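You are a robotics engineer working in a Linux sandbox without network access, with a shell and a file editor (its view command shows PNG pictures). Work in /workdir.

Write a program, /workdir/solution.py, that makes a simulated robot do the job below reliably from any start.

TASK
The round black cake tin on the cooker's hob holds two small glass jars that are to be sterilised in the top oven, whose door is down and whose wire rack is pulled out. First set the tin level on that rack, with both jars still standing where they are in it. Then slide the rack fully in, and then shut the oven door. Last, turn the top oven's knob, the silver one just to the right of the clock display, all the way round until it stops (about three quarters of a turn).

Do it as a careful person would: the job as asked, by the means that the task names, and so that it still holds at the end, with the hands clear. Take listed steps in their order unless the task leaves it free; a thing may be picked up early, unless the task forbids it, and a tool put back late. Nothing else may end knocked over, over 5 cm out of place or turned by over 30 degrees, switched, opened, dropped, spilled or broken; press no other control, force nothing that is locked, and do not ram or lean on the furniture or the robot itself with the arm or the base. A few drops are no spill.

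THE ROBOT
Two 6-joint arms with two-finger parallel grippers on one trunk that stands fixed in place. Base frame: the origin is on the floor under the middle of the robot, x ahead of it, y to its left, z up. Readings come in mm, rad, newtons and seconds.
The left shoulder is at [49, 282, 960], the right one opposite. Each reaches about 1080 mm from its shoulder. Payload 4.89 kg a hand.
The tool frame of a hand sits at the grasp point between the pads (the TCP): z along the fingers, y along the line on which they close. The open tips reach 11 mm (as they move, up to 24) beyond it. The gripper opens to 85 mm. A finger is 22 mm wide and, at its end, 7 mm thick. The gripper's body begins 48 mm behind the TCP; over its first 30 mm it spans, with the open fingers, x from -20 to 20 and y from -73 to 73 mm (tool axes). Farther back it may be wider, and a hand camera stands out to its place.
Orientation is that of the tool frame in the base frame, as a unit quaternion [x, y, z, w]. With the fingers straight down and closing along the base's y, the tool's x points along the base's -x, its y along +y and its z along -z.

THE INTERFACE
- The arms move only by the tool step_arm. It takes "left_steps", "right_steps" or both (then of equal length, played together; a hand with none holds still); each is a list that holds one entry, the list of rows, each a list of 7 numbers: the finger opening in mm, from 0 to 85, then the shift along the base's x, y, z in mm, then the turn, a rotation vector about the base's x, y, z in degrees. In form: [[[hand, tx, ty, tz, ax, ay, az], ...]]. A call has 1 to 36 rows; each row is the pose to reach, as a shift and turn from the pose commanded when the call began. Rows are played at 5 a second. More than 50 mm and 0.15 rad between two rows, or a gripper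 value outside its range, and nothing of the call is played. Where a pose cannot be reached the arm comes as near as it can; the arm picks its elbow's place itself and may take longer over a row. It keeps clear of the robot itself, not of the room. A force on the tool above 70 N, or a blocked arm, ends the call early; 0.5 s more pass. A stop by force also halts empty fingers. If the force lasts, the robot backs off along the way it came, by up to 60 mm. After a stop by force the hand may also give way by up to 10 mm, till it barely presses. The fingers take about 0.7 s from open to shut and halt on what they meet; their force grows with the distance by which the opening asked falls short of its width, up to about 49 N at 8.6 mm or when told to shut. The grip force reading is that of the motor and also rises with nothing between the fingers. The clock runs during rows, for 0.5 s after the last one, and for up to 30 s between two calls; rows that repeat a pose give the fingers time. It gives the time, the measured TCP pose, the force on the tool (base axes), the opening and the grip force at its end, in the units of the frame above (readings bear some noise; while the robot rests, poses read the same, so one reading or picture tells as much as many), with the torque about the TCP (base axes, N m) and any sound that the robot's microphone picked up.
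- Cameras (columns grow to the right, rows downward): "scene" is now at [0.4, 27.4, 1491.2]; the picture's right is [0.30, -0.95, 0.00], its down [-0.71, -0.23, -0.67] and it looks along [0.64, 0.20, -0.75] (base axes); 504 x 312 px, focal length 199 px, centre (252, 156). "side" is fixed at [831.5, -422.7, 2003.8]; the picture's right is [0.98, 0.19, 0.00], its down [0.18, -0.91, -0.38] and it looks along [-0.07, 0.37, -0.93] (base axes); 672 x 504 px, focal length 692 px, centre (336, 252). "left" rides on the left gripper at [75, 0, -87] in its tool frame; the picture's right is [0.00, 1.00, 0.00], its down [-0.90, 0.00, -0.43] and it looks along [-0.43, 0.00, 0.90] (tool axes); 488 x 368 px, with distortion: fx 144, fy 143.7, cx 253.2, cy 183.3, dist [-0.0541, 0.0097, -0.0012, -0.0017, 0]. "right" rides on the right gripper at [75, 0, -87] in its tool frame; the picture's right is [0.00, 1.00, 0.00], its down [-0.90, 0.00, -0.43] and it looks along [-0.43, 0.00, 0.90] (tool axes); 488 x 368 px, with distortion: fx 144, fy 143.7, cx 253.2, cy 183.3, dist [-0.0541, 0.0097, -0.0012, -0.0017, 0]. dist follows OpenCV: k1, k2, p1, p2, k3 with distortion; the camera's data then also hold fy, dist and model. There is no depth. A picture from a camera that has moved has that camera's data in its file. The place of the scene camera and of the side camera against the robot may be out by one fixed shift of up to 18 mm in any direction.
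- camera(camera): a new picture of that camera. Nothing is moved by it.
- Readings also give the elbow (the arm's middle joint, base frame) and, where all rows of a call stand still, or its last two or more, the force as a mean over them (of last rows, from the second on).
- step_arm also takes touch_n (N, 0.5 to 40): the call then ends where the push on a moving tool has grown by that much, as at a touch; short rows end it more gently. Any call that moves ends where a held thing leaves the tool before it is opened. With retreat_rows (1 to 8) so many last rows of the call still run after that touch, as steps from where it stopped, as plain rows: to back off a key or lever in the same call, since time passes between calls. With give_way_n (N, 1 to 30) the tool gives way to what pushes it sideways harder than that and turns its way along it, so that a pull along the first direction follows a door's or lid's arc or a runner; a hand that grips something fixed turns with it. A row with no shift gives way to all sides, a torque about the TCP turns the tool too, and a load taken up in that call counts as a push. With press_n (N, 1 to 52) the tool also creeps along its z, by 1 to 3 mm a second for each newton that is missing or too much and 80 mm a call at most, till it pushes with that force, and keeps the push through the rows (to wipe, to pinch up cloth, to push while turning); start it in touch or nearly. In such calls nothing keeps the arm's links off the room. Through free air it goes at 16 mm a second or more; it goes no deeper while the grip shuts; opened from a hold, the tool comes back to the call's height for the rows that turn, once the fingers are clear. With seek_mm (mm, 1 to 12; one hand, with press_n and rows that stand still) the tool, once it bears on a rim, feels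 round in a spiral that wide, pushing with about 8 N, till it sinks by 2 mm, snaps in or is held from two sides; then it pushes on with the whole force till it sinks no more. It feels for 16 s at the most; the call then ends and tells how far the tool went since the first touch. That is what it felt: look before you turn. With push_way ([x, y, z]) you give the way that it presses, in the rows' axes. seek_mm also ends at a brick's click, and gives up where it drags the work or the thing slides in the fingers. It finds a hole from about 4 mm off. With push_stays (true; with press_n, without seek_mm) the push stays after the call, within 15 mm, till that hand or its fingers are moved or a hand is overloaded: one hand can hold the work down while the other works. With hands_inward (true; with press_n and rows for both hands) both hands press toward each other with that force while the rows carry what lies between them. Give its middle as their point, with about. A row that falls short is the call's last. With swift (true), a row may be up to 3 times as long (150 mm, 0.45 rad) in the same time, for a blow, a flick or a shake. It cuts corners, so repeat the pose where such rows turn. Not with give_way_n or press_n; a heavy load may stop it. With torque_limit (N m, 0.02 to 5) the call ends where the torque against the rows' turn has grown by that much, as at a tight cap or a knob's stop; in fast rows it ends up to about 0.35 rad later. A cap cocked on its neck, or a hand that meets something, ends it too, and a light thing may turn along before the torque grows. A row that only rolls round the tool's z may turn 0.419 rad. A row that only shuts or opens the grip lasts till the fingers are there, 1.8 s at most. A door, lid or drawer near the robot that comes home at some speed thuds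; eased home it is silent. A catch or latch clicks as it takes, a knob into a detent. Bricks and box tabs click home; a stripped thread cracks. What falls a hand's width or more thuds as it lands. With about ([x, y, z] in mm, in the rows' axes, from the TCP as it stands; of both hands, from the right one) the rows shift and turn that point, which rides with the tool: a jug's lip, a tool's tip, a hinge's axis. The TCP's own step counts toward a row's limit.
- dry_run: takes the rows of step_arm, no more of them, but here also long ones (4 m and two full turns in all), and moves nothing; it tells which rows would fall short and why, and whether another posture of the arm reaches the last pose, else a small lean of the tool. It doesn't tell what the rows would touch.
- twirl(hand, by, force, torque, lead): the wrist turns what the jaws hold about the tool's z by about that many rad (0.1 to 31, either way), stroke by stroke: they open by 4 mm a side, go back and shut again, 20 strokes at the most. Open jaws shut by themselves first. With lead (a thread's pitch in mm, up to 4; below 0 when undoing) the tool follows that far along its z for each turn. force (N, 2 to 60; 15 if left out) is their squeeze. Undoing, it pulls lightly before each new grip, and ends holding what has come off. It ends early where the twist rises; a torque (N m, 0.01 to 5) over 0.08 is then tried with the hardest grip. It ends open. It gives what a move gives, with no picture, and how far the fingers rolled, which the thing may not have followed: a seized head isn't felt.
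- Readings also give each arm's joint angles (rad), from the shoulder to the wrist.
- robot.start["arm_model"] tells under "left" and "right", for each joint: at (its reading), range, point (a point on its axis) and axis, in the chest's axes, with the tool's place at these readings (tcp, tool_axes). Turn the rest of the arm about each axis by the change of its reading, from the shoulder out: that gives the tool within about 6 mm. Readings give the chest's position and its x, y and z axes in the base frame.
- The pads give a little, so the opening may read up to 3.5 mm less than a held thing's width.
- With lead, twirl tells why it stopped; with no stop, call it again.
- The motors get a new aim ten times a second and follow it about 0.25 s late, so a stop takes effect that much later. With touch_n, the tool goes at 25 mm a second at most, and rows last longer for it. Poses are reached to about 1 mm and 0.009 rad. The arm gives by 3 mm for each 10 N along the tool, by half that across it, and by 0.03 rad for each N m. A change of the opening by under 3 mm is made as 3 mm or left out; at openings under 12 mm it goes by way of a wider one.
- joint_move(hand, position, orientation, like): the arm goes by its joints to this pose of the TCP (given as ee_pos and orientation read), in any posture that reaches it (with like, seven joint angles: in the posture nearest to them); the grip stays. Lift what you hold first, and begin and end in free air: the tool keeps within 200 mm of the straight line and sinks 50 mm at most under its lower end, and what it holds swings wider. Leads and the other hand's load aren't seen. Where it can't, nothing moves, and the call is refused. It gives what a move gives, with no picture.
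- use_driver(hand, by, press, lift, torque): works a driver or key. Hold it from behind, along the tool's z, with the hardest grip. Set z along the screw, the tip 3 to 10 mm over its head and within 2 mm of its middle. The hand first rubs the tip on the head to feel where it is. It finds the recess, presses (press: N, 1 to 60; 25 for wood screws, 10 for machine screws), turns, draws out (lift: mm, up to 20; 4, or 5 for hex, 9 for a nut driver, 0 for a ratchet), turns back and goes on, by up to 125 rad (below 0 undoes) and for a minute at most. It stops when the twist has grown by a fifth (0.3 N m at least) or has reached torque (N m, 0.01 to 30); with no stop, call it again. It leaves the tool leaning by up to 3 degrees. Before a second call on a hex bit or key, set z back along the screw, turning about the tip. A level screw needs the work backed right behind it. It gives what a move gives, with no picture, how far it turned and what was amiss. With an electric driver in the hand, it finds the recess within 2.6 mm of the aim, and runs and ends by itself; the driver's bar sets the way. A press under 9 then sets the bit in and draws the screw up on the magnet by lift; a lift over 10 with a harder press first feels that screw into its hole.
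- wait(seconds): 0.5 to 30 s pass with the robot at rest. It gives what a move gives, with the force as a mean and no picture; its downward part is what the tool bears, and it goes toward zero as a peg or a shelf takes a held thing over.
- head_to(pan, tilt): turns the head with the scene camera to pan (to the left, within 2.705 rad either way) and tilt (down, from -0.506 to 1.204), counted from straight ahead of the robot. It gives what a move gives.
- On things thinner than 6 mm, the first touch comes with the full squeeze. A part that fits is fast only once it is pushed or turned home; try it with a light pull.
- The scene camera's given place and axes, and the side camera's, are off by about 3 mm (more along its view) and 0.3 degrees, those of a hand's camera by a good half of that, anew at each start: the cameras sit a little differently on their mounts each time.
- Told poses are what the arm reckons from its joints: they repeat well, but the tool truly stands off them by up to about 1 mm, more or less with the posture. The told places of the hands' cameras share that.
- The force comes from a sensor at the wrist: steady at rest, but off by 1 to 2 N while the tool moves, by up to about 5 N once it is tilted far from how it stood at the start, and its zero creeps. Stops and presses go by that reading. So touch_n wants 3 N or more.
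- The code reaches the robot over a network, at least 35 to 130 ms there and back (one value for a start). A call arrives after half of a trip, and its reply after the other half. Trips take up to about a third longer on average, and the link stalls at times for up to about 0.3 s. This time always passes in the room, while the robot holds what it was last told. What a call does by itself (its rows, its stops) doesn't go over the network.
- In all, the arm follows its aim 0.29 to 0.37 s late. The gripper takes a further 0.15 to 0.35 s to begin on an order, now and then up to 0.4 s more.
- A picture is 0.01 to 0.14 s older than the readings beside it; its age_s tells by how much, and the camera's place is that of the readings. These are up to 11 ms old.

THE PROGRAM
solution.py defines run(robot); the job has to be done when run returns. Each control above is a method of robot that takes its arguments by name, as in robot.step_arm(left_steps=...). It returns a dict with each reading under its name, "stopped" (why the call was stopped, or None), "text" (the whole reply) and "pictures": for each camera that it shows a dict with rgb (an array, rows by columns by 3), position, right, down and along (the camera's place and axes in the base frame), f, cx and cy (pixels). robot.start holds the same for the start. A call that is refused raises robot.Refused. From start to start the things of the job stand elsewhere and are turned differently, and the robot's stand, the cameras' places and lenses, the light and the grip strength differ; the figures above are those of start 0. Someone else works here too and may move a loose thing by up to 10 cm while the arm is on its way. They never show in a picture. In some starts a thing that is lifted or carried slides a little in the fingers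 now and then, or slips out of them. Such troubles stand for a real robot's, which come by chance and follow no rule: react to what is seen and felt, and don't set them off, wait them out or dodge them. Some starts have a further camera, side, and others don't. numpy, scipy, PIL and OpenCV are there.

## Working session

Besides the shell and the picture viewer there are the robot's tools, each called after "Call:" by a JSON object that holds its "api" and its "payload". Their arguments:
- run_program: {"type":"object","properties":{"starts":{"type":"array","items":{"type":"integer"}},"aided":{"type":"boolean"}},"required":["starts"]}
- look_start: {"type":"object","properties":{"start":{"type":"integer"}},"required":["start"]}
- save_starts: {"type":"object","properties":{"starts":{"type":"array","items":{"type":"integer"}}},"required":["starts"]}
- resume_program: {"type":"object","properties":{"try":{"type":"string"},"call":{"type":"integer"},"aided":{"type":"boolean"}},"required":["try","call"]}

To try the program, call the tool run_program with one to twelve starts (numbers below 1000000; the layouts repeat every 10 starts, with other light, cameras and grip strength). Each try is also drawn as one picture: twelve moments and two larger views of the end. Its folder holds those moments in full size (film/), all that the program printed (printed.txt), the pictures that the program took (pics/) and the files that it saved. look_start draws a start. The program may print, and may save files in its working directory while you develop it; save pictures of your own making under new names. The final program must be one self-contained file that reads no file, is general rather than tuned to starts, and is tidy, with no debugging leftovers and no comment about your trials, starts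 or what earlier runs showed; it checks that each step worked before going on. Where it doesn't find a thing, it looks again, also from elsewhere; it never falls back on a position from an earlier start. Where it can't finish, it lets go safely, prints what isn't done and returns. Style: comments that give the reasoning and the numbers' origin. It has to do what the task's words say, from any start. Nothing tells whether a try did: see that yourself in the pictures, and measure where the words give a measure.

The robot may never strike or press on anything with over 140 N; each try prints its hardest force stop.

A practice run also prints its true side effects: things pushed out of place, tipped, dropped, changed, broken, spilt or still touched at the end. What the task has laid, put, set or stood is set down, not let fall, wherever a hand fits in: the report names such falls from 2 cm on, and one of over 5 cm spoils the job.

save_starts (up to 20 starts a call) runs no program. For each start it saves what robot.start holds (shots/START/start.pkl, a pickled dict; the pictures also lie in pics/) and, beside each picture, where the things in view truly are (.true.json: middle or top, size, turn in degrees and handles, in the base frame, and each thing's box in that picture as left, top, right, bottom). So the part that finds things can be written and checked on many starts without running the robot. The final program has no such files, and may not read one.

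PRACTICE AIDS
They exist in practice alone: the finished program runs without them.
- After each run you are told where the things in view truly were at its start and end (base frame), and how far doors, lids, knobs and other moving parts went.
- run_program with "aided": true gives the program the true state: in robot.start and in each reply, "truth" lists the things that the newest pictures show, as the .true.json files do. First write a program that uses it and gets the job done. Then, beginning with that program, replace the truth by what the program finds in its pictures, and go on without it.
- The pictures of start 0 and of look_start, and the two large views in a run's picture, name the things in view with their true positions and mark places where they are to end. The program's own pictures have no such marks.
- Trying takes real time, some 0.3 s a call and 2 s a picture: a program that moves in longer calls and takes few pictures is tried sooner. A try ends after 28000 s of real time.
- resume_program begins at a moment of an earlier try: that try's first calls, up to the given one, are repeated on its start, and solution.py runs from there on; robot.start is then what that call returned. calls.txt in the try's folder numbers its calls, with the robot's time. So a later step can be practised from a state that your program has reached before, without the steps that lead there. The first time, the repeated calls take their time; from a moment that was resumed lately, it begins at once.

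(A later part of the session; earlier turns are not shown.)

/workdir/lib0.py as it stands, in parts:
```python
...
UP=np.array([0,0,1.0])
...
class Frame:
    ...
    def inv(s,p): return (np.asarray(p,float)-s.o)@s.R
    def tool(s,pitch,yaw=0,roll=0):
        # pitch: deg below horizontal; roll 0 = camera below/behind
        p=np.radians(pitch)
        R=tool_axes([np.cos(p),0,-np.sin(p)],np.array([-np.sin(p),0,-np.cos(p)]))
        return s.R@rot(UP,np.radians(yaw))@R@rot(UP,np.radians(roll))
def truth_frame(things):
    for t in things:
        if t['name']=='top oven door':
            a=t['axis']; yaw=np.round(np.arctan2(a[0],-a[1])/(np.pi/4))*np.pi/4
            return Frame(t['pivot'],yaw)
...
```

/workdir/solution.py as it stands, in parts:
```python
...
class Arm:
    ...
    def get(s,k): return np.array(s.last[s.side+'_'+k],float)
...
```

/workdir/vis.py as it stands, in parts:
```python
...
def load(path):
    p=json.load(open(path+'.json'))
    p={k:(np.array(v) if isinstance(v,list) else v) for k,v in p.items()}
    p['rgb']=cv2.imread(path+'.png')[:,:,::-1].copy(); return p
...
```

View /workdir/v/a.png

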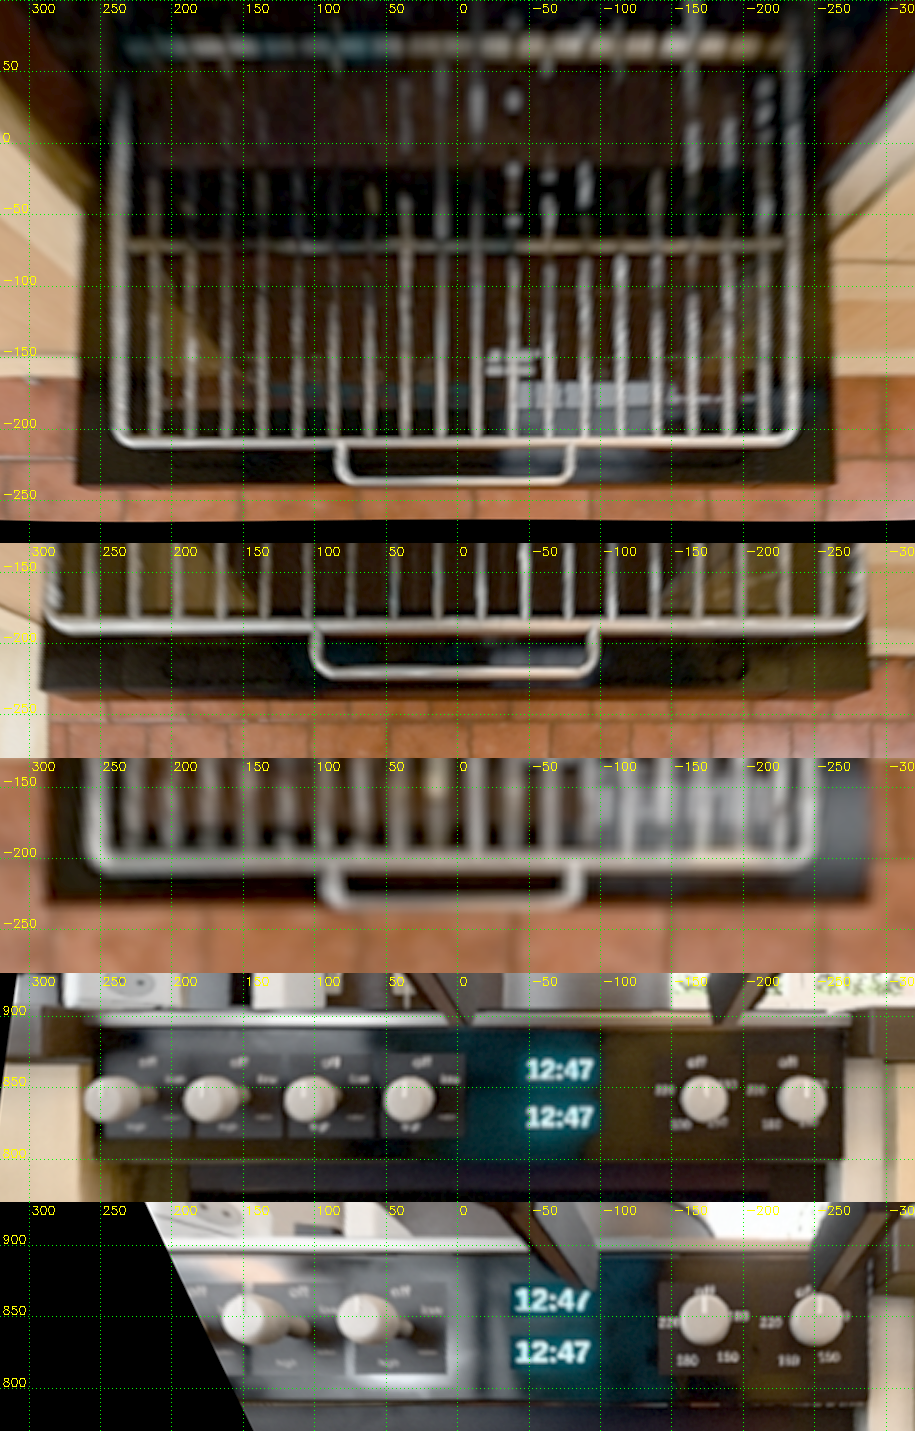

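View /workdir/runs/002_start0/film.png

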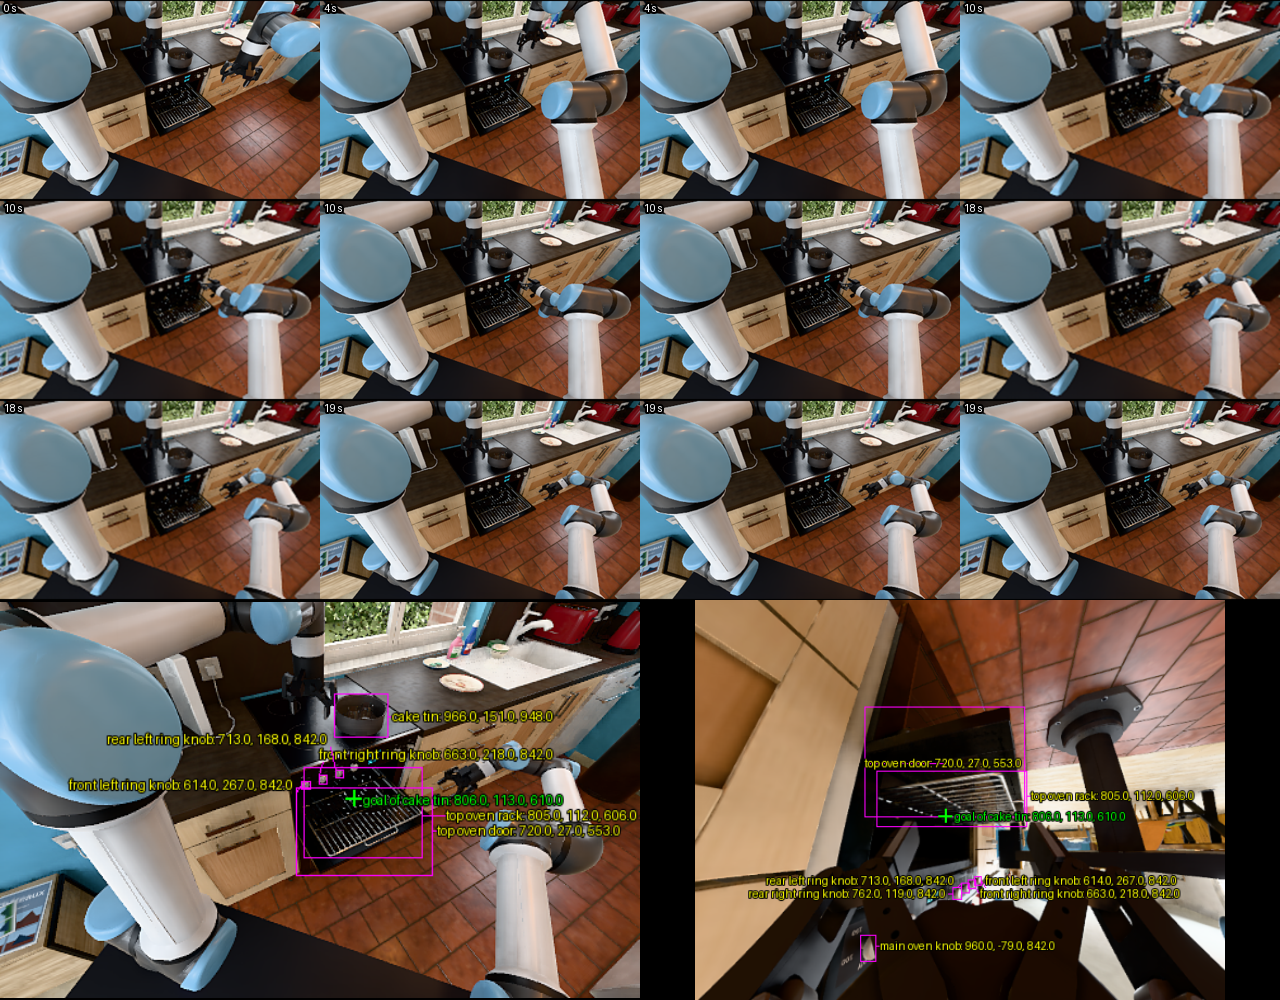

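```bash
cd /workdir; cat > plan0.py <<'E'
from lib0 import *
LIM=np.radians([[-170,170],[-95,112],[2,164],[-66,273],[-170,170],[-175,175]])
MIR=np.array([1,-1,1.])
SH=np.array([60,-420,960.])
def ik(side,P,R,flip):
    P=np.atleast_2d(P); R=np.asarray(R).reshape(-1,3,3)
    m=MIR if side=='left' else np.ones(3)
    z=R[:,:,2]*m; x=R[:,:,0]*m
    W=P*m-242*z-SH
    rho=np.hypot(W[:,0],W[:,1])
    with np.errstate(invalid='ignore',divide='ignore'):
        q0=np.arctan2(W[:,1],W[:,0])-np.arcsin(134/rho)
        er=np.stack([np.cos(q0),np.sin(q0),0*q0],1); el=np.cross(UP,er)
        q5=np.arccos((z*el).sum(1))*(-1 if flip else 1)
        u=np.cross(z,el)/np.sin(q5)[:,None]
        V=W-100*u; r=(V*er).sum(1); h=V[:,2]
        q3=np.arccos((r*r+h*h-425**2-392**2)/(2*425*392))
        q1=np.arctan2(r,h); q1=np.where(q1<-2,q1+2*np.pi,q1)-np.arctan2(392*np.sin(q3),425+392*np.cos(q3))
        q4=q1+q3+np.arctan2(u[:,2],(u*er).sum(1))
        q4=(q4+np.radians(76))%(2*np.pi)-np.radians(76)
        q6=np.arctan2((np.cross(-u,x)*z).sum(1),(-u*x).sum(1))
    return np.stack([q0,q1,q3,q4,q5,q6],1)
def fk(side,q):
    q=np.atleast_2d(q); q0,q1,q3,q4,q5,q6=[q[:,i:i+1] for i in range(6)]
    er=np.hstack([np.cos(q0),np.sin(q0),0*q0]); el=np.cross(UP,er)
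    E=SH+425*(np.sin(q1)*er+np.cos(q1)*UP)
    V=E+392*(np.sin(q1+q3)*er+np.cos(q1+q3)*UP)
    u=np.cos(q4-q1-q3)*er+np.sin(q4-q1-q3)*UP
    z=np.cos(q5)*el-np.sin(q5)*np.cross(u,el)
    x=-np.cos(q6)*u-np.sin(q6)*np.cross(z,u)
    W=V+134*el+100*u
    m=MIR if side=='left' else np.ones(3)
    S,E,V,W,el,u,z,x=[a*m for a in (SH+0*E,E,V,W,el,u,z,x)]
    y=np.cross(z,x); T=W+242*z
    def seg(a,b,n,r): return [(a+(b-a)*t,r) for t in np.linspace(0,1,n)]
    upper=seg(S+138*el,E+138*el,8,56)+[(E+70*el,58),(E,58),(S,62),(S-100*UP,70)]
    fore=seg(E+7*el,V+7*el,9,43)[1:]+[(V-15*el,43),(V+70*el,42)]
    wrist=seg(W-115*u,W-50*u,2,42)+seg(W-20*z,T-90*z,5,43)
    hand=[(T+75*x-92*z,30),(T+50*y-60*z,22),(T-50*y-60*z,22),(T-65*z,30)]
    S_=upper+fore+wrist+hand
    C=np.stack([s[0] for s in S_],1); r=np.array([s[1] for s in S_],float)
    return T,np.stack([x,y,z],2),C,r
NU,NF,NW=12,10,7
def boxd(Q,lo,hi):
    d=np.maximum(np.array(lo)-Q,Q-np.array(hi))
    return np.linalg.norm(np.maximum(d,0),axis=-1)+np.minimum(d.max(-1),0)
def clear(side,q,F,door=0,rack=1,detail=False):
    T,R,C,r=fk(side,q); Q=F.inv(C)
    out={}
    out['counter']=np.minimum(boxd(Q,[-12,-2000,795],[700,900,912]),np.minimum(boxd(Q,[-35,300,0],[700,900,900]),boxd(Q,[-35,-2000,0],[700,-300,900])))-r
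    out['cavity']=boxd(Q,[10,-300,0],[700,300,900])-r
    out['knobs']=boxd(Q,[-32,-263,825],[0,263,860])-r
    a=np.broadcast_to(np.radians(door),len(q))[:,None]
    rad=-Q[...,0]*np.cos(a)+(Q[...,2]-552)*np.sin(a); nor=Q[...,0]*np.sin(a)+(Q[...,2]-552)*np.cos(a)
    D=np.stack([rad,Q[...,1],nor],-1)
    out['door']=np.minimum(boxd(D,[0,-282,-12],[236,282,12]),boxd(D,[184,-250,-60],[204,250,0]))-r
    if rack: out['rack']=boxd(Q,[-240+260*(1-rack),-240,600],[200,240,612])-r
    out['plate']=np.minimum(boxd(C,[-200,-540,760],[165,540,800]),boxd(C,[-90,-90,0],[90,90,1550]))-r
    out['plate'][:,NU-2:NU]=999
    A=C[:,:NU+6];B=C[:,NU+NF:]
    out['self']=(np.linalg.norm(A[:,:,None]-B[:,None],axis=-1)-r[:NU+6,None]-r[NU+NF:]).min(1)
    B=C[:,-6:];A=C[:,NU:NU+NF]
    out['self2']=(np.linalg.norm(A[:,:,None]-B[:,None],axis=-1)-r[NU:NU+NF,None]-r[-6:]).min(1)
    out={k:v.min() for k,v in out.items()}
    return out if detail else min(out.values())
def margin(q):
    if np.isnan(q).any() or (len(q)>1 and np.abs(np.diff(q,axis=0)).max()>1): return -99
    lim=LIM.copy(); lim[2,0]=np.radians(10)
    return np.degrees(min((q-lim[:,0]).min(),(lim[:,1]-q).min(),(np.abs(q[:,4])-.2).min()))
LAY={}
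for s in range(10):
    th=sum([json.load(open(f'shots/{s}/pics/000_{c}.true.json'))['things'] for c in ['side','scene']],[])
    F=truth_frame(th); LAY[s]=(F,F.inv([t for t in th if t['name']=='cake tin'][0]['centre']))
def line(pts,n=5):
    return np.vstack([np.linspace(a,b,n,endpoint=False) for a,b in zip(pts[:-1],pts[1:])]+[pts[-1]])
E
cat > p1.py <<'E'
from plan0 import *
st=pickle.load(open('shots/0/start.pkl','rb'))
for side in ['left','right']:
    print(ik(side,st[side+'_ee_pos'],Rot.from_quat(st[side+'_orientation']).as_matrix(),0),fk(side,np.delete(st[side+'_joint angles'],2))[0])
for s,(F,tin) in LAY.items():
    print('layout',s,np.degrees(F.yaw),F.inv([0,0,0]).round(),tin.round())
    for side in ['left','right']:
      for flip in [0,1]:
        res=[]
        for tilt in [0,15,30,45,55]:
          best=None
          for az in range(0,360,15):
            rd=np.array([np.cos(np.radians(az)),np.sin(np.radians(az)),0]);tg=np.cross(UP,rd)
            for sg in [1,-1]:
              z=-UP*np.cos(np.radians(tilt))+sg*tg*np.sin(np.radians(tilt))
              for cam in [1,-1]:
                R=F.R@np.column_stack([np.cross(cam*rd,z),cam*rd,z])
                g=102*rd+[0,0,62]
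                pts=np.array([[tin[0],tin[1],980],[tin[0],tin[1],911],[tin[0],tin[1],950],[-160,0,950],[-160,0,640],[-50,0,640],[-50,0,610]])
                P=line(pts+g,3)@F.R.T+F.o
                q=ik(side,P,np.tile(R,(len(P),1,1)),flip); m=margin(q)
                if m<3: continue
                c=clear(side,q,F)
                sc=min(c,2*m)
                if best is None or sc>best[0]: best=(round(sc),az,sg,cam,round(c),round(m))
          if best and best[0]>0: res.append((tilt,best))
        if res: print('  ',side,flip,res)
E
time python3 p1.py
```

```text
[[0.08010248 0.18534863 1.40463415 1.58998278 1.57079633 0.08010248]] [[ 617.57700458  240.91793619 1128.22053432]]
[[0.23487748 0.06951387 1.58114686 1.65066073 1.57079633 0.23487748]] [[ 534.71907426 -168.06940553 1110.5530362 ]]
layout 0 45.0 [-647.  490.    0.] [143. -86. 948.]
   left 0 [(15, (3, 120, -1, 1, 3, 13)), (30, (27, 120, -1, 1, 29, 13)), (45, (42, 225, 1, -1, 42, 32)), (55, (34, 240, 1, 1, 38, 17))]
   right 0 [(45, (17, 120, -1, -1, 50, 9)), (55, (44, 120, -1, -1, 63, 22))]
layout 1 0.0 [-647.  390.    0.] [143. -93. 948.]
   right 0 [(0, (37, 135, -1, 1, 47, 19)), (15, (38, 210, -1, -1, 38, 20)), (30, (45, 165, 1, -1, 45, 24)), (45, (42, 180, 1, -1, 42, 21)), (55, (47, 180, -1, -1, 67, 23))]
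   right 1 [(30, (10, 240, 1, 1, 23, 5)), (45, (49, 225, 1, 1, 57, 24)), (55, (43, 225, 1, 1, 47, 21))]
layout 2 45.0 [-647.  441.    0.] [ 223. -139.  948.]
   left 0 [(30, (20, 105, -1, 1, 20, 15)), (45, (42, 105, -1, 1, 42, 26)), (55, (21, 225, 1, -1, 21, 28))]
layout 3 0.0 [-647.  490.    0.] [143. -90. 948.]
   right 0 [(0, (41, 225, -1, -1, 47, 21)), (15, (41, 195, -1, 1, 62, 20)), (30, (45, 195, -1, -1, 45, 28)), (45, (55, 180, -1, -1, 67, 28)), (55, (65, 180, -1, -1, 67, 33))]
   right 1 [(45, (45, 240, 1, 1, 50, 23)), (55, (46, 255, 1, 1, 46, 23))]
layout 4 45.0 [-647.  441.    0.] [  81. -139.  948.]
   left 0 [(15, (13, 135, -1, 1, 14, 6)), (30, (32, 120, -1, 1, 32, 21)), (45, (42, 225, 1, -1, 42, 37)), (55, (40, 240, 1, 1, 40, 20))]
   right 0 [(30, (36, 120, -1, 1, 67, 18)), (45, (60, 135, -1, -1, 67, 30)), (55, (58, 120, -1, -1, 58, 31))]
layout 5 45.0 [-647.  441.    0.] [ 144. -180.  948.]
   left 0 [(30, (20, 105, -1, 1, 20, 10)), (45, (41, 105, -1, 1, 42, 21)), (55, (21, 225, 1, -1, 21, 23))]
   right 0 [(55, (29, 105, -1, -1, 46, 15))]
layout 6 45.0 [-647.  490.    0.] [143. -75. 948.]
   left 0 [(15, (3, 120, -1, 1, 3, 19)), (30, (29, 120, -1, 1, 29, 20)), (45, (42, 225, 1, -1, 42, 36)), (55, (34, 240, 1, 1, 38, 17))]
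   right 0 [(45, (22, 120, -1, 1, 42, 11)), (55, (46, 120, -1, -1, 63, 23))]
layout 7 45.0 [-697.  440.    0.] [143. -79. 948.]
   left 0 [(0, (10, 165, -1, -1, 10, 9)), (15, (24, 135, -1, -1, 24, 16)), (30, (40, 120, -1, 1, 40, 30)), (45, (42, 240, 1, -1, 42, 29)), (55, (27, 240, 1, 1, 46, 14))]
layout 8 45.0 [-647.  540.    0.] [ 176. -141.  948.]
   left 0 [(45, (10, 195, 1, -1, 10, 10)), (55, (21, 90, -1, -1, 21, 11))]
layout 9 45.0 [-647.  390.    0.] [ 188. -140.  948.]
   left 0 [(15, (19, 135, -1, 1, 19, 12)), (30, (35, 120, -1, 1, 35, 27)), (45, (42, 240, 1, -1, 42, 26)), (55, (28, 240, 1, 1, 41, 14))]
real	0m6.578s
user	0m6.576s
sys	0m0.092s
```

```bash
cd /workdir; cat > p2.py <<'E'
from plan0 import *
import itertools
def ev(side,flip,F,P,R,**kw):
    P=P@F.R.T+F.o
    if np.ndim(R)==2: R=np.tile(R,(len(P),1,1))
    q=ik(side,P,R,flip); m=margin(q)
    if m<0: return -99,-99,m
    c=clear(side,q,F,**kw); return min(c,2*m),c,m
for s,(F,tin) in LAY.items():
    if s in(4,5,6): continue
    print('layout',s,np.degrees(F.yaw),F.inv([0,0,0]).round())
    for side in ['left','right']:
      for flip in [0,1]:
        out=[]
        # rack
        res=[]
        for pitch,yaw,roll,l in itertools.product([30,40,50],[-45,-30,-15,0,15,30,45],[0,90,-90,180],[-50,0,50]):
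            R=F.tool(pitch,yaw,roll)
            r=ev(side,flip,F,line(np.array([[-280,l,650],[-236,l,607],[24,l,607]])),R,rack=0)
            res.append((*np.round(r).astype(int).tolist(),(pitch,yaw,roll,l)))
        res.sort(reverse=True); 
        if res[0][0]>0: out.append(('rack',res[0],[r for r in res if r[3][1]==0 and abs(r[3][2])==90][0]))
        res=[]
        ang=np.linspace(2,90,12); a=np.radians(ang)
        for pitch,yaw,roll,l in itertools.product([15,25,35,45],[-45,-30,-15,0,15,30,45],[0,90,-90,180],[-240,-120,0,120,240]):
            R=F.tool(pitch,yaw,roll)
            rad,nor=235,-15
            P=np.stack([-rad*np.cos(a)+nor*np.sin(a),l+0*a,552+rad*np.sin(a)+nor*np.cos(a)],1)
            r=ev(side,flip,F,P,R,rack=0,door=ang+5)
            res.append((*np.round(r).astype(int).tolist(),(pitch,yaw,roll,l)))
        res.sort(reverse=True); 
        if res[0][0]>0: out.append(('door',res[0],[r for r in res if r[3][1]==0][0]))
        P=np.array([[-100,-175,842],[-30,-175,842.]])@F.R.T+F.o
        q=ik(side,P,np.tile(F.tool(0),(2,1,1)),flip)
        if not np.isnan(q).any():
            qq=np.tile(q[1],(12,1)); qq[:,5]=np.linspace(-3,3,12)
            out.append(('knob',np.degrees(q[1]).round().tolist(),round(clear(side,qq,F,door=90,rack=0))))
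        if out:
            print('  ',side,flip)
            for o in out: print('       ',*o)
E
time python3 p2.py
```

```text
layout 0 45.0 [-647.  490.    0.]
   left 0
        rack (6, 6, 30, (40, 0, 0, 50)) (-10, -10, 20, (30, 0, 90, 50))
        door (13, 13, 15, (25, 0, 180, 240)) (13, 13, 15, (25, 0, 180, 240))
   left 1
        door (13, 13, 15, (25, 0, 0, 240)) (13, 13, 15, (25, 0, 0, 240))
   right 0
        rack (6, 6, 27, (40, 0, 0, 50)) (-9, -9, 22, (30, 0, 90, 50))
        door (20, 20, 15, (15, 0, 0, 0)) (20, 20, 15, (15, 0, 0, 0))
        knob [7.0, 82.0, 54.0, 225.0, 52.0, 0.0] 26
   right 1
        rack (6, 6, 5, (40, 0, 0, 50)) (-9, -9, 26, (30, 0, 90, 50))
        door (20, 20, 40, (15, 0, 180, 120)) (20, 20, 40, (15, 0, 180, 120))
        knob [7.0, 61.0, 63.0, 34.0, -52.0, 180.0] 26
layout 1 0.0 [-647.  390.    0.]
   right 0
        door (4, 4, 4, (15, 15, 90, -240)) (-1, -1, 4, (15, 0, 180, -240))
        knob [-47.0, 67.0, 124.0, 280.0, 43.0, 0.0] 26
   right 1
        door (13, 13, 14, (25, 0, 180, -240)) (13, 13, 14, (25, 0, 180, -240))
        knob [-47.0, 32.0, 134.0, 76.0, -43.0, 180.0] 26
layout 2 45.0 [-647.  441.    0.]
   left 0
        rack (6, 6, 30, (40, 0, 0, 50)) (-10, -10, 20, (30, 0, 90, 50))
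        door (13, 13, 15, (25, 0, 180, 120)) (13, 13, 15, (25, 0, 180, 120))
   left 1
        door (13, 13, 15, (25, 0, 0, 240)) (13, 13, 15, (25, 0, 0, 240))
   right 0
        rack (6, 6, 27, (40, 0, 0, 50)) (-9, -9, 22, (30, 0, 90, 50))
        door (20, 20, 15, (15, 0, 0, -120)) (20, 20, 15, (15, 0, 0, -120))
        knob [10.0, 79.0, 60.0, 229.0, 55.0, 0.0] 26
   right 1
        rack (6, 6, 5, (40, 0, 0, 0)) (-9, -9, 29, (30, 0, 90, 50))
        door (20, 20, 40, (15, 0, 180, 120)) (20, 20, 40, (15, 0, 180, 120))
        knob [10.0, 59.0, 69.0, 37.0, -55.0, 180.0] 26
layout 3 0.0 [-647.  490.    0.]
   right 0
        door (13, 13, 14, (25, 0, 180, -240)) (13, 13, 14, (25, 0, 180, -240))
        knob [-57.0, 66.0, 116.0, 272.0, 33.0, 0.0] 25
   right 1
        door (13, 13, 14, (25, 0, 180, -120)) (13, 13, 14, (25, 0, 180, -120))
        knob [-57.0, 35.0, 125.0, 70.0, -33.0, 180.0] 26
layout 7 45.0 [-697.  440.    0.]
   left 0
        rack (6, 6, 30, (40, 0, 0, 50)) (-10, -10, 20, (30, 0, 90, 50))
        door (13, 13, 15, (25, 0, 180, 240)) (13, 13, 15, (25, 0, 180, 240))
   left 1
        door (13, 13, 15, (25, 0, 0, 240)) (13, 13, 15, (25, 0, 0, 240))
   right 0
        rack (6, 6, 21, (40, 0, 0, 50)) (-9, -9, 16, (30, 0, 90, 50))
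        door (20, 20, 14, (15, 0, 0, 120)) (20, 20, 14, (15, 0, 0, 120))
        knob [12.0, 85.0, 46.0, 221.0, 57.0, 0.0] 26
   right 1
        door (20, 20, 39, (15, 0, 180, 120)) (20, 20, 39, (15, 0, 180, 120))
        knob [12.0, 65.0, 56.0, 31.0, -57.0, 180.0] 26
layout 8 45.0 [-647.  540.    0.]
   left 0
        rack (6, 6, 30, (40, 0, 0, 50)) (-10, -10, 20, (30, 0, 90, 50))
        door (13, 13, 15, (25, 0, 180, 240)) (13, 13, 15, (25, 0, 180, 240))
   left 1
        door (13, 13, 15, (25, 0, 0, 240)) (13, 13, 15, (25, 0, 0, 240))
   right 0
        rack (6, 6, 26, (40, 0, 0, 50)) (-9, -9, 21, (30, 0, 90, 50))
        door (20, 20, 15, (15, 0, 0, 0)) (20, 20, 15, (15, 0, 0, 0))
        knob [4.0, 85.0, 46.0, 221.0, 49.0, 0.0] 26
   right 1
        door (20, 20, 40, (15, 0, 180, 120)) (20, 20, 40, (15, 0, 180, 120))
        knob [4.0, 65.0, 56.0, 31.0, -49.0, 180.0] 26
layout 9 45.0 [-647.  390.    0.]
   left 0
        rack (6, 6, 30, (40, 0, 0, 50)) (-10, -10, 20, (30, 0, 90, 50))
        door (13, 13, 15, (25, 0, 180, 120)) (13, 13, 15, (25, 0, 180, 120))
   left 1
        door (13, 13, 15, (25, 0, 0, 240)) (13, 13, 15, (25, 0, 0, 240))
        knob [33.0, 84.0, 16.0, 10.0, -168.0, 180.0] -43
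   right 0
        rack (6, 6, 27, (40, 0, 0, 50)) (-9, -9, 22, (30, 0, 90, 50))
        door (20, 20, 15, (15, 0, 0, -120)) (20, 20, 15, (15, 0, 0, -120))
        knob [14.0, 78.0, 65.0, 232.0, 59.0, 0.0] 26
   right 1
        rack (6, 6, 5, (40, 0, 0, -50)) (-9, -9, 30, (30, 0, 90, 50))
        door (20, 20, 40, (15, 0, 180, 120)) (20, 20, 40, (15, 0, 180, 120))
        knob [14.0, 57.0, 73.0, 40.0, -59.0, 180.0] 26
real	0m16.117s
user	0m16.064s
sys	0m0.059s
```

```bash
cd /workdir; mkdir -p src; cat > src/a_core.py <<'E'
import itertools

import cv2
import numpy as np
from scipy.optimize import minimize
from scipy.spatial.transform import Rotation

UP = np.array([0.0, 0.0, 1.0])

# ---------------------------------------------------------------------------
# The cooker, measured on it. Its frame has the origin on the floor under the
# middle of the door's hinge; d points into the oven, l to the left, z up (mm).
# ---------------------------------------------------------------------------
HOB_Z = 911
KNOB_Z, KNOB_D, KNOB_RADIUS = 842, -28, 16.5
KNOB_LS = (245, 175, 105, 35, -175, -245)
OVEN_KNOB_L = -175                  # the first knob to the right of the clock
KNOB_TURN = np.radians(280)
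CLOCK = (0, -68, 846)
HINGE_Z, DOOR_LENGTH, DOOR_HALF_WIDTH = 552, 234, 281
RACK_Z, RACK_TRAVEL = 607, 260      # the middle of its wires; their top is 3 mm higher
RACK_FRONT_D, RACK_HALF_WIDTH = -208, 235
RACK_HANDLE_D, RACK_HANDLE_HALF_WIDTH = -236, 80
TIN_RADIUS, TIN_HEIGHT = 103, 75


class Failed(Exception):
    """A step could not be done; the message says why."""


def unit(v):
    return np.asarray(v, float) / np.linalg.norm(v)


def turn(axis, angle):
    return Rotation.from_rotvec(unit(axis) * angle).as_matrix()


def heading(degrees):
    return np.array([np.cos(np.radians(degrees)), np.sin(np.radians(degrees)), 0.0])


def polyline(points, step=45):
    """Points along a chain of straight lines, at most step apart."""
    points = np.asarray(points, float)
    legs = [np.linspace(a, b, int(np.linalg.norm(b - a) / step) + 1, endpoint=False)
            for a, b in zip(points[:-1], points[1:])]
    return np.vstack(legs + [points[-1]])


class Cooker:
    """Where the cooker stands, and how its moving parts stand."""

    def __init__(self, x, y, yaw):
        self.place(x, y, yaw)
        self.door = 2.0         # degrees above level: 2 is down, 90 is shut
        self.rack_in = 0.0      # mm that the rack has been pushed in
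        self.tin = None         # middle of the tin's foot, in the cooker's frame

    def place(self, x, y, yaw):
        self.pose = np.array([x, y, yaw], float)
        self.origin, self.axes = np.array([x, y, 0.0]), turn(UP, yaw)

    def to_base(self, points):
        return np.asarray(points, float) @ self.axes.T + self.origin

    def from_base(self, points):
        return (np.asarray(points, float) - self.origin) @ self.axes

    def tool(self, pitch, yaw=0, roll=0):
        """Tool axes that face the cooker, pitch degrees below level; at roll 0 the camera is underneath."""
        pitched = turn([0, 1, 0], np.radians(90 + pitch))
        return self.axes @ turn(UP, np.radians(yaw)) @ pitched @ turn(UP, np.radians(roll))


# ---------------------------------------------------------------------------
# Kinematics. The lengths and ranges are those of robot.start["arm_model"],
# turned back to zero readings; the left arm is the right one's mirror image.
# ---------------------------------------------------------------------------
SHOULDER = np.array([60.0, -420.0, 960.0])
UPPER_ARM, FOREARM, WRIST_SIDE, WRIST_LINK, HAND = 425, 392, 134, 100, 242
LIMITS = np.radians([[-170, 170], [-95, 112], [2, 164], [-66, 273], [-170, 170], [-175, 175]])
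MIRROR = {"right": np.ones(3), "left": np.array([1.0, -1.0, 1.0])}


def inverse(side, points, axes, flipped):
    """Joint angles for tool poses (NaN where out of reach), with the wrist plain or flipped."""
    points = np.atleast_2d(points) * MIRROR[side]
    axes = np.broadcast_to(axes, (len(points), 3, 3))
    x, z = axes[:, :, 0] * MIRROR[side], axes[:, :, 2] * MIRROR[side]
    wrist = points - HAND * z - SHOULDER
    with np.errstate(invalid="ignore", divide="ignore"):
        pan = np.arctan2(wrist[:, 1], wrist[:, 0]) - np.arcsin(WRIST_SIDE / np.hypot(*wrist[:, :2].T))
        out = np.stack([np.cos(pan), np.sin(pan), 0 * pan], 1)
        across = np.cross(UP, out)
        bend = np.arccos((z * across).sum(1)) * (-1 if flipped else 1)
        link = np.cross(z, across) / np.sin(bend)[:, None]
        end = wrist - WRIST_LINK * link
        reach, rise = (end * out).sum(1), end[:, 2]
        elbow = np.arccos((reach ** 2 + rise ** 2 - UPPER_ARM ** 2 - FOREARM ** 2) / (2 * UPPER_ARM * FOREARM))
        lift = np.arctan2(reach, rise) - np.arctan2(FOREARM * np.sin(elbow), UPPER_ARM + FOREARM * np.cos(elbow))
        pitch = lift + elbow + np.arctan2(link[:, 2], (link * out).sum(1))
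        middle = LIMITS[3].mean()
        pitch = (pitch - middle + np.pi) % (2 * np.pi) + middle - np.pi
        roll = np.arctan2((np.cross(x, link) * z).sum(1), -(link * x).sum(1))
    return np.stack([pan, lift, elbow, pitch, bend, roll], 1)


def forward(side, joints):
    """Tool poses for joint angles, and balls (middles, radii by part) that fill the arm's shape."""
    pan, lift, elbow, pitch, bend, roll = np.atleast_2d(joints).T[:, :, None]
    out = np.hstack([np.cos(pan), np.sin(pan), 0 * pan])
    across = np.cross(UP, out)
    knee = SHOULDER + UPPER_ARM * (np.sin(lift) * out + np.cos(lift) * UP)
    end = knee + FOREARM * (np.sin(lift + elbow) * out + np.cos(lift + elbow) * UP)
    link = np.cos(pitch - lift - elbow) * out + np.sin(pitch - lift - elbow) * UP
    z = np.cos(bend) * across - np.sin(bend) * np.cross(link, across)
    x = -np.cos(roll) * link - np.sin(roll) * np.cross(z, link)
    root, knee, end, across, link, x, z = (v * MIRROR[side] for v in (SHOULDER + 0 * z, knee, end, across, link, x, z))
    y = np.cross(z, x)
    wrist = end + WRIST_SIDE * across + WRIST_LINK * link
    tcp = wrist + HAND * z

    def tube(a, b, count, radius):
        return [(a + (b - a) * t, radius) for t in np.linspace(0, 1, count)]

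    parts = {
        "root": [(root, 62), (root - 100 * UP, 70)],
        "upper": tube(root + 138 * across, knee + 138 * across, 8, 56) + tube(knee, knee + 70 * across, 2, 58),
        "fore": tube(knee + 7 * across, end + 7 * across, 9, 43)[1:],
        "wrist": (tube(end - 15 * across, end + 70 * across, 2, 43) + tube(wrist - 115 * link, wrist - 50 * link, 2, 42)
                  + tube(wrist - 20 * z, wrist + 65 * z, 3, 43)),
        "hand": (tube(tcp - 135 * z, tcp - 95 * z, 2, 42) + tube(tcp - 60 * z - 50 * y, tcp - 60 * z + 50 * y, 3, 22)
                 + [(tcp + 75 * x - 92 * z, 30)]),
        "fingers": tube(tcp - 40 * y, tcp + 40 * y, 3, 20),
    }
    balls = {name: (np.stack([c for c, _ in part], 1), np.array([r for _, r in part], float))
             for name, part in parts.items()}
    return tcp, np.stack([x, y, z], 2), balls


def box_distance(points, low, high):
    outside = np.maximum(np.array(low) - points, points - np.array(high))
    return np.linalg.norm(np.maximum(outside, 0), axis=-1) + np.minimum(outside.max(-1), 0)


def gather(balls, names):
    return (np.concatenate([balls[n][0] for n in names], 1), np.concatenate([balls[n][1] for n in names]))


def gap_between(one, other):
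    (a, ra), (b, rb) = one, other
    return (np.linalg.norm(a[:, :, None] - b[:, None], axis=-1) - ra[:, None] - rb).min((1, 2))


def joint_room(joints):
    """Degrees left to the nearest joint stop, stretched elbow or straight wrist along a tool path."""
    if np.isnan(joints).any() or np.abs(np.diff(joints, axis=0)).max(initial=0) > 1:
        return -np.inf
    stops = np.minimum(joints - LIMITS[:, 0], LIMITS[:, 1] - joints).min()
    return np.degrees(min(stops, joints[:, 2].min() - 0.15, np.abs(joints[:, 4]).min() - 0.2))


class Arm:
    """One arm: its readings, its clearance from the room, and its moves."""

    def __init__(self, rig, side):
        self.rig, self.side = rig, side
        self.grip = 85.0

    def read(self, name):
        return np.array(self.rig.reply[f"{self.side}_{name}"], float)

    @property
    def position(self):
        return self.read("ee_pos")

    @property
    def axes(self):
        return Rotation.from_quat(self.read("orientation")).as_matrix()

    @property
    def joints(self):
        return np.delete(self.read("joint angles"), 2)      # the third reading is no joint on this arm

    @property
    def flipped(self):
        return self.joints[4] < 0

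    @property
    def other(self):
        return self.rig.arms["left" if self.side == "right" else "right"]

    def clearance(self, joints, working=False, door=None, rack_in=None, with_other=True):
        """For each posture, the least gap (mm) to the kitchen and the robot. Working fingers may touch."""
        cooker = self.rig.cooker
        balls = forward(self.side, joints)[2]
        moving = ["upper", "fore", "wrist", "hand"] + ([] if working else ["fingers"])
        middles, radii = gather(balls, moving)
        gaps = [box_distance(middles, (-200, -540, 760), (165, 540, 800)),      # the plate under the arms
                box_distance(middles, (-90, -90, 0), (90, 90, 1560))]           # the trunk and the head
        if cooker is not None:
            p = cooker.from_base(middles)
            rack_in = cooker.rack_in if rack_in is None else rack_in
            gaps += [box_distance(p, low, high) for low, high in (
                ((-12, -300, 790), (700, 300, HOB_Z)),                          # control panel and hob
                ((-32, -263, 825), (0, 263, 860)),                              # knobs
                ((0, -300, 0), (700, 300, 560)),                                # lower oven
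                ((-35, 300, 0), (700, 3000, HOB_Z)),                            # cupboards with their handles
                ((-35, -3000, 0), (700, -300, HOB_Z)),
                ((0, 245, 0), (700, 300, HOB_Z)),                               # the oven's side walls
                ((0, -300, 0), (700, -245, HOB_Z)),
                ((150, 300, 0), (700, 3000, 1250)),                             # things kept on the worktop
                ((RACK_HANDLE_D - 4 + rack_in, -240, 600), (450, 240, 612)))]   # rack
            angle = np.radians(np.reshape(cooker.door if door is None else door, (-1, 1)))
            d, up = p[..., 0], p[..., 2] - HINGE_Z
            on_door = np.stack([up * np.sin(angle) - d * np.cos(angle), p[..., 1],
                                d * np.sin(angle) + up * np.cos(angle)], -1)
            gaps += [box_distance(on_door, (0, -DOOR_HALF_WIDTH, -12), (DOOR_LENGTH, DOOR_HALF_WIDTH, 12)),
                     box_distance(on_door, (184, -250, -55), (204, 250, 0))]    # its handle
            if cooker.tin is not None and not working:
                gaps.append(box_distance(p - cooker.tin, (-TIN_RADIUS, -TIN_RADIUS, 0),
                                         (TIN_RADIUS, TIN_RADIUS, TIN_HEIGHT)))
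        gaps = [(np.min(gaps, 0) - radii).min(1),
                gap_between(gather(balls, ["root", "upper"]), gather(balls, ["wrist", "hand", "fingers"])),
                gap_between(balls["fore"], gather(balls, ["hand", "fingers"]))]
        if with_other:
            others = forward(self.other.side, self.other.joints)[2]
            gaps.append(gap_between((middles, radii), gather(others, others)))
        return np.min(gaps, 0)

    def rate(self, points, axes, flipped, **state):
        """How comfortable a tool path is: its least gap in mm, with a degree of joint room counted as 2 mm."""
        joints = inverse(self.side, points, axes, flipped)
        room = 2 * joint_room(joints)
        return min(room, self.clearance(joints, **state).min()) if room > 0 else -np.inf

    def play(self, rows, **options):
        rows = [[float(v) for v in row] for row in rows]
        return self.rig.call("step_arm", **{f"{self.side}_steps": [rows]}, **options)

    def follow(self, points, axes=None, **options):
        """Plays one row for each pose; returns why it stopped early, or None."""
        axes = np.broadcast_to(self.axes if axes is None else axes, (len(points), 3, 3))
        for first in range(0, len(points), 35):
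            here, held = self.position, self.axes
            rows = [[self.grip, *(p - here), *Rotation.from_matrix(r @ held.T).as_rotvec(degrees=True)]
                    for p, r in zip(points[first:first + 35], axes[first:first + 35])]
            stopped = self.play(rows + rows[-1:], **options)["stopped"]
            if stopped:
                return stopped
        return None

    def move(self, point, axes=None, step=35, ease=False, **options):
        """A straight move, step mm a row; with ease it speeds up and slows down gradually."""
        here, held = self.position, self.axes
        twist = Rotation.from_matrix((held if axes is None else axes) @ held.T).as_rotvec()
        count = max(np.linalg.norm(point - here) / step, np.linalg.norm(twist) / 0.12)
        t = np.linspace(0, 1, int(count * (np.pi / 2 if ease else 1)) + 2)[1:, None]
        if ease:
            t = (1 - np.cos(np.pi * t)) / 2
        return self.follow(here + t * (point - here), Rotation.from_rotvec(t * twist).as_matrix() @ held, **options)

    def set_grip(self, opening):
        self.grip = opening
        self.play([[opening, 0, 0, 0, 0, 0, 0]] * 2)

    def route(self, goal):
        """Postures that lead to the goal through free air: straight in joint space, else round by via postures."""
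        start = self.joints
        ends = self.clearance(np.array([start, goal]))

        def free(a, b):
            path = np.linspace(a, b, int(np.abs(b - a).max() / 0.04) + 2)
            # 45 mm are kept, but less close to an end that itself has less.
            need = np.minimum(45, np.minimum(ends[0] - 3 + 40 * np.abs(path - start).max(1),
                                             ends[1] - 3 + 40 * np.abs(path - goal).max(1)))
            return (self.clearance(path[::4]) > need[::4]).all() and (self.clearance(path) > need).all()

        def length(path):
            return np.linalg.norm(np.diff(path, axis=0) * (3, 3, 2, 1, 1, 0.3), axis=1).sum()

        if free(start, goal):
            return [goal]
        chance = np.random.default_rng(0)
        vias = start + (goal - start) * chance.random((1500, 1))
        vias += chance.normal(size=vias.shape) * chance.random((1500, 1)) * (0.5, 0.6, 0.6, 1.2, 1.2, 0.8)
        # Only the space ahead of the robot has been seen, so the upper arm does not lean far back.
        vias = vias[((vias > LIMITS[:, 0] + 0.1) & (vias < LIMITS[:, 1] - 0.1)).all(1) & (vias[:, 1] > -0.6)]
        vias = sorted(vias[self.clearance(vias) > 55], key=lambda v: length([start, v, goal]))[:250]
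        early, late = [], []
        for via in vias:
            from_start, to_goal = free(start, via), free(via, goal)
            if from_start and to_goal:
                return [via, goal]
            early += [via] * bool(from_start)
            late += [via] * bool(to_goal)
        for a, b in sorted(itertools.product(early, late), key=lambda ab: length([start, *ab, goal]))[:300]:
            if free(a, b):
                return [a, b, goal]
        raise Failed(f"the {self.side} arm has no free way to its next place")

    def travel_to_joints(self, goal):
        """Goes along the route in short legs, so that joint_move has no room to choose a way of its own."""
        for via in self.route(goal):
            start = self.joints
            legs = int(np.abs((via - start) * (1, 1, 1, 1, 1, 0.3)).max() / 0.7) + 1
            for joints in np.linspace(start, via, legs + 1)[1:]:
                point, axes, _ = forward(self.side, joints)
                reply = self.rig.call("joint_move", hand=self.side, position=point[0].tolist(),
                                      orientation=Rotation.from_matrix(axes[0]).as_quat().tolist(),
                                      like=np.insert(joints, 2, 0).tolist())
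                if reply["stopped"]:
                    raise Failed(f"the {self.side} arm was stopped on its way: {reply['stopped']}")

    def travel(self, point, axes, flipped):
        self.travel_to_joints(inverse(self.side, point, axes, flipped)[0])


class Rig:
    """The robot with its newest readings, and the cooker once it has been found."""

    def __init__(self, robot):
        self.robot, self.reply, self.cooker = robot, robot.start, None
        self.arms = {side: Arm(self, side) for side in ("left", "right")}

    def call(self, control, **arguments):
        self.reply = getattr(self.robot, control)(**arguments)
        return self.reply

    def picture(self, camera):
        return self.robot.camera(camera=camera)["pictures"][camera]
E
cat > src/dbg.py <<'E'

import time as _time
np.set_printoptions(precision=2,suppress=True,linewidth=200)
def log(arm,tag=''):
    r=arm.rig.reply; c=arm.rig.cooker
    A=c.axes if c else np.eye(3)
    extra=[l for l in r['text'].split('\n') if not l.startswith(('left','right','chest','head','time'))]
    print(tag,'t',r['time'],'p',(c.from_base(arm.position) if c else arm.position).round(1),'F',(arm.read('wrist_force')@A).round(1),'T',arm.read('torque')@A,'o',arm.read('opening'),'g',arm.read('grip_force'),'q',np.degrees(arm.joints).round(),r['stopped'] or '',extra or '',flush=True)
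def truth(rig,cam='side',show=True,names=('cake tin','yoghurt jar','top oven rack','top oven door','top oven knob')):
    th=rig.robot.camera(camera=cam).get('truth',[]); out={}
    for t in th:
        if t['name'] in names and 'centre' in t: out.setdefault(t['name'],t)
        if show and t['name'] in names and 'centre' in t: print('     ',t['name'],rig.cooker.from_base(t['centre']).round(),{k:t[k] for k in ('tilt','yaw','now','foot_top_z') if k in t})
    return out
def true_cooker(things):
    for t in things:
        if t['name']=='top oven door':
            a=t['axis']; yaw=np.round(np.arctan2(a[0],-a[1])/(np.pi/4))*np.pi/4
            c=Cooker(*t['pivot'][:2],yaw)
    for t in things:
        if t['name']=='cake tin': c.tin=c.from_base(t['centre'])*[1,1,0]+[0,0,HOB_Z]
    return c
E
cat > ex2.py <<'E'
def run(robot):
    rig=Rig(robot); c=rig.cooker=true_cooker(robot.start['truth'])
    if c.pose[2]>.3:
        for pan,tilt in [(0.9,0.0),(-0.3,0.),(-1.5,0.3),(2.0,0.3),(0.1,0.8)]:
            rig.call('head_to',pan=pan,tilt=tilt); rig.picture('scene')
        a=rig.arms['left']; az,tilt,sg,cam=120,45,-1,1
    else:
        a=rig.arms['right']; az,tilt,sg,cam=195,0,-1,-1
    rd=heading(az); z=-UP*np.cos(np.radians(tilt))+sg*np.cross(UP,rd)*np.sin(np.radians(tilt))
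    R=c.axes@np.column_stack([np.cross(cam*rd,z),cam*rd,z])
    g=102*rd+[0,0,TIN_HEIGHT-10]
    a.set_grip(35)
    t0=_time.time()
    a.travel(c.to_base(c.tin+g-z*80),R,False); log(a,'pre'); print(_time.time()-t0); rig.picture(a.side)
    a.move(c.to_base(c.tin+g),step=10,touch_n=6); log(a,'in');truth(rig,a.side)
    a.set_grip(0); log(a,'grip'); truth(rig)
    for dz in (5,5,10,20):
        a.move(a.position+[0,0,dz],step=5); log(a,'lift'); truth(rig,a.side)
    rig.call('wait',seconds=3); log(a,'wait'); truth(rig); rig.picture('scene')
    for p in [[-160,0,950],[-160,0,645],[-50,0,645]]:
        a.move(c.to_base(p+g),step=25,ease=True); log(a,'carry'); truth(rig); rig.picture(a.side)
    for i in range(3):
        a.move(a.position-[0,0,45 if i==0 else 2],step=3,touch_n=3); log(a,'down'); truth(rig)
    a.set_grip(25); log(a,'open'); truth(rig)
    a.move(a.position-80*R[:,2],step=10); log(a,'out'); truth(rig); rig.picture(a.side)
E
cat src/a_core.py src/dbg.py ex2.py > solution.py
```

```text
(no output)
```

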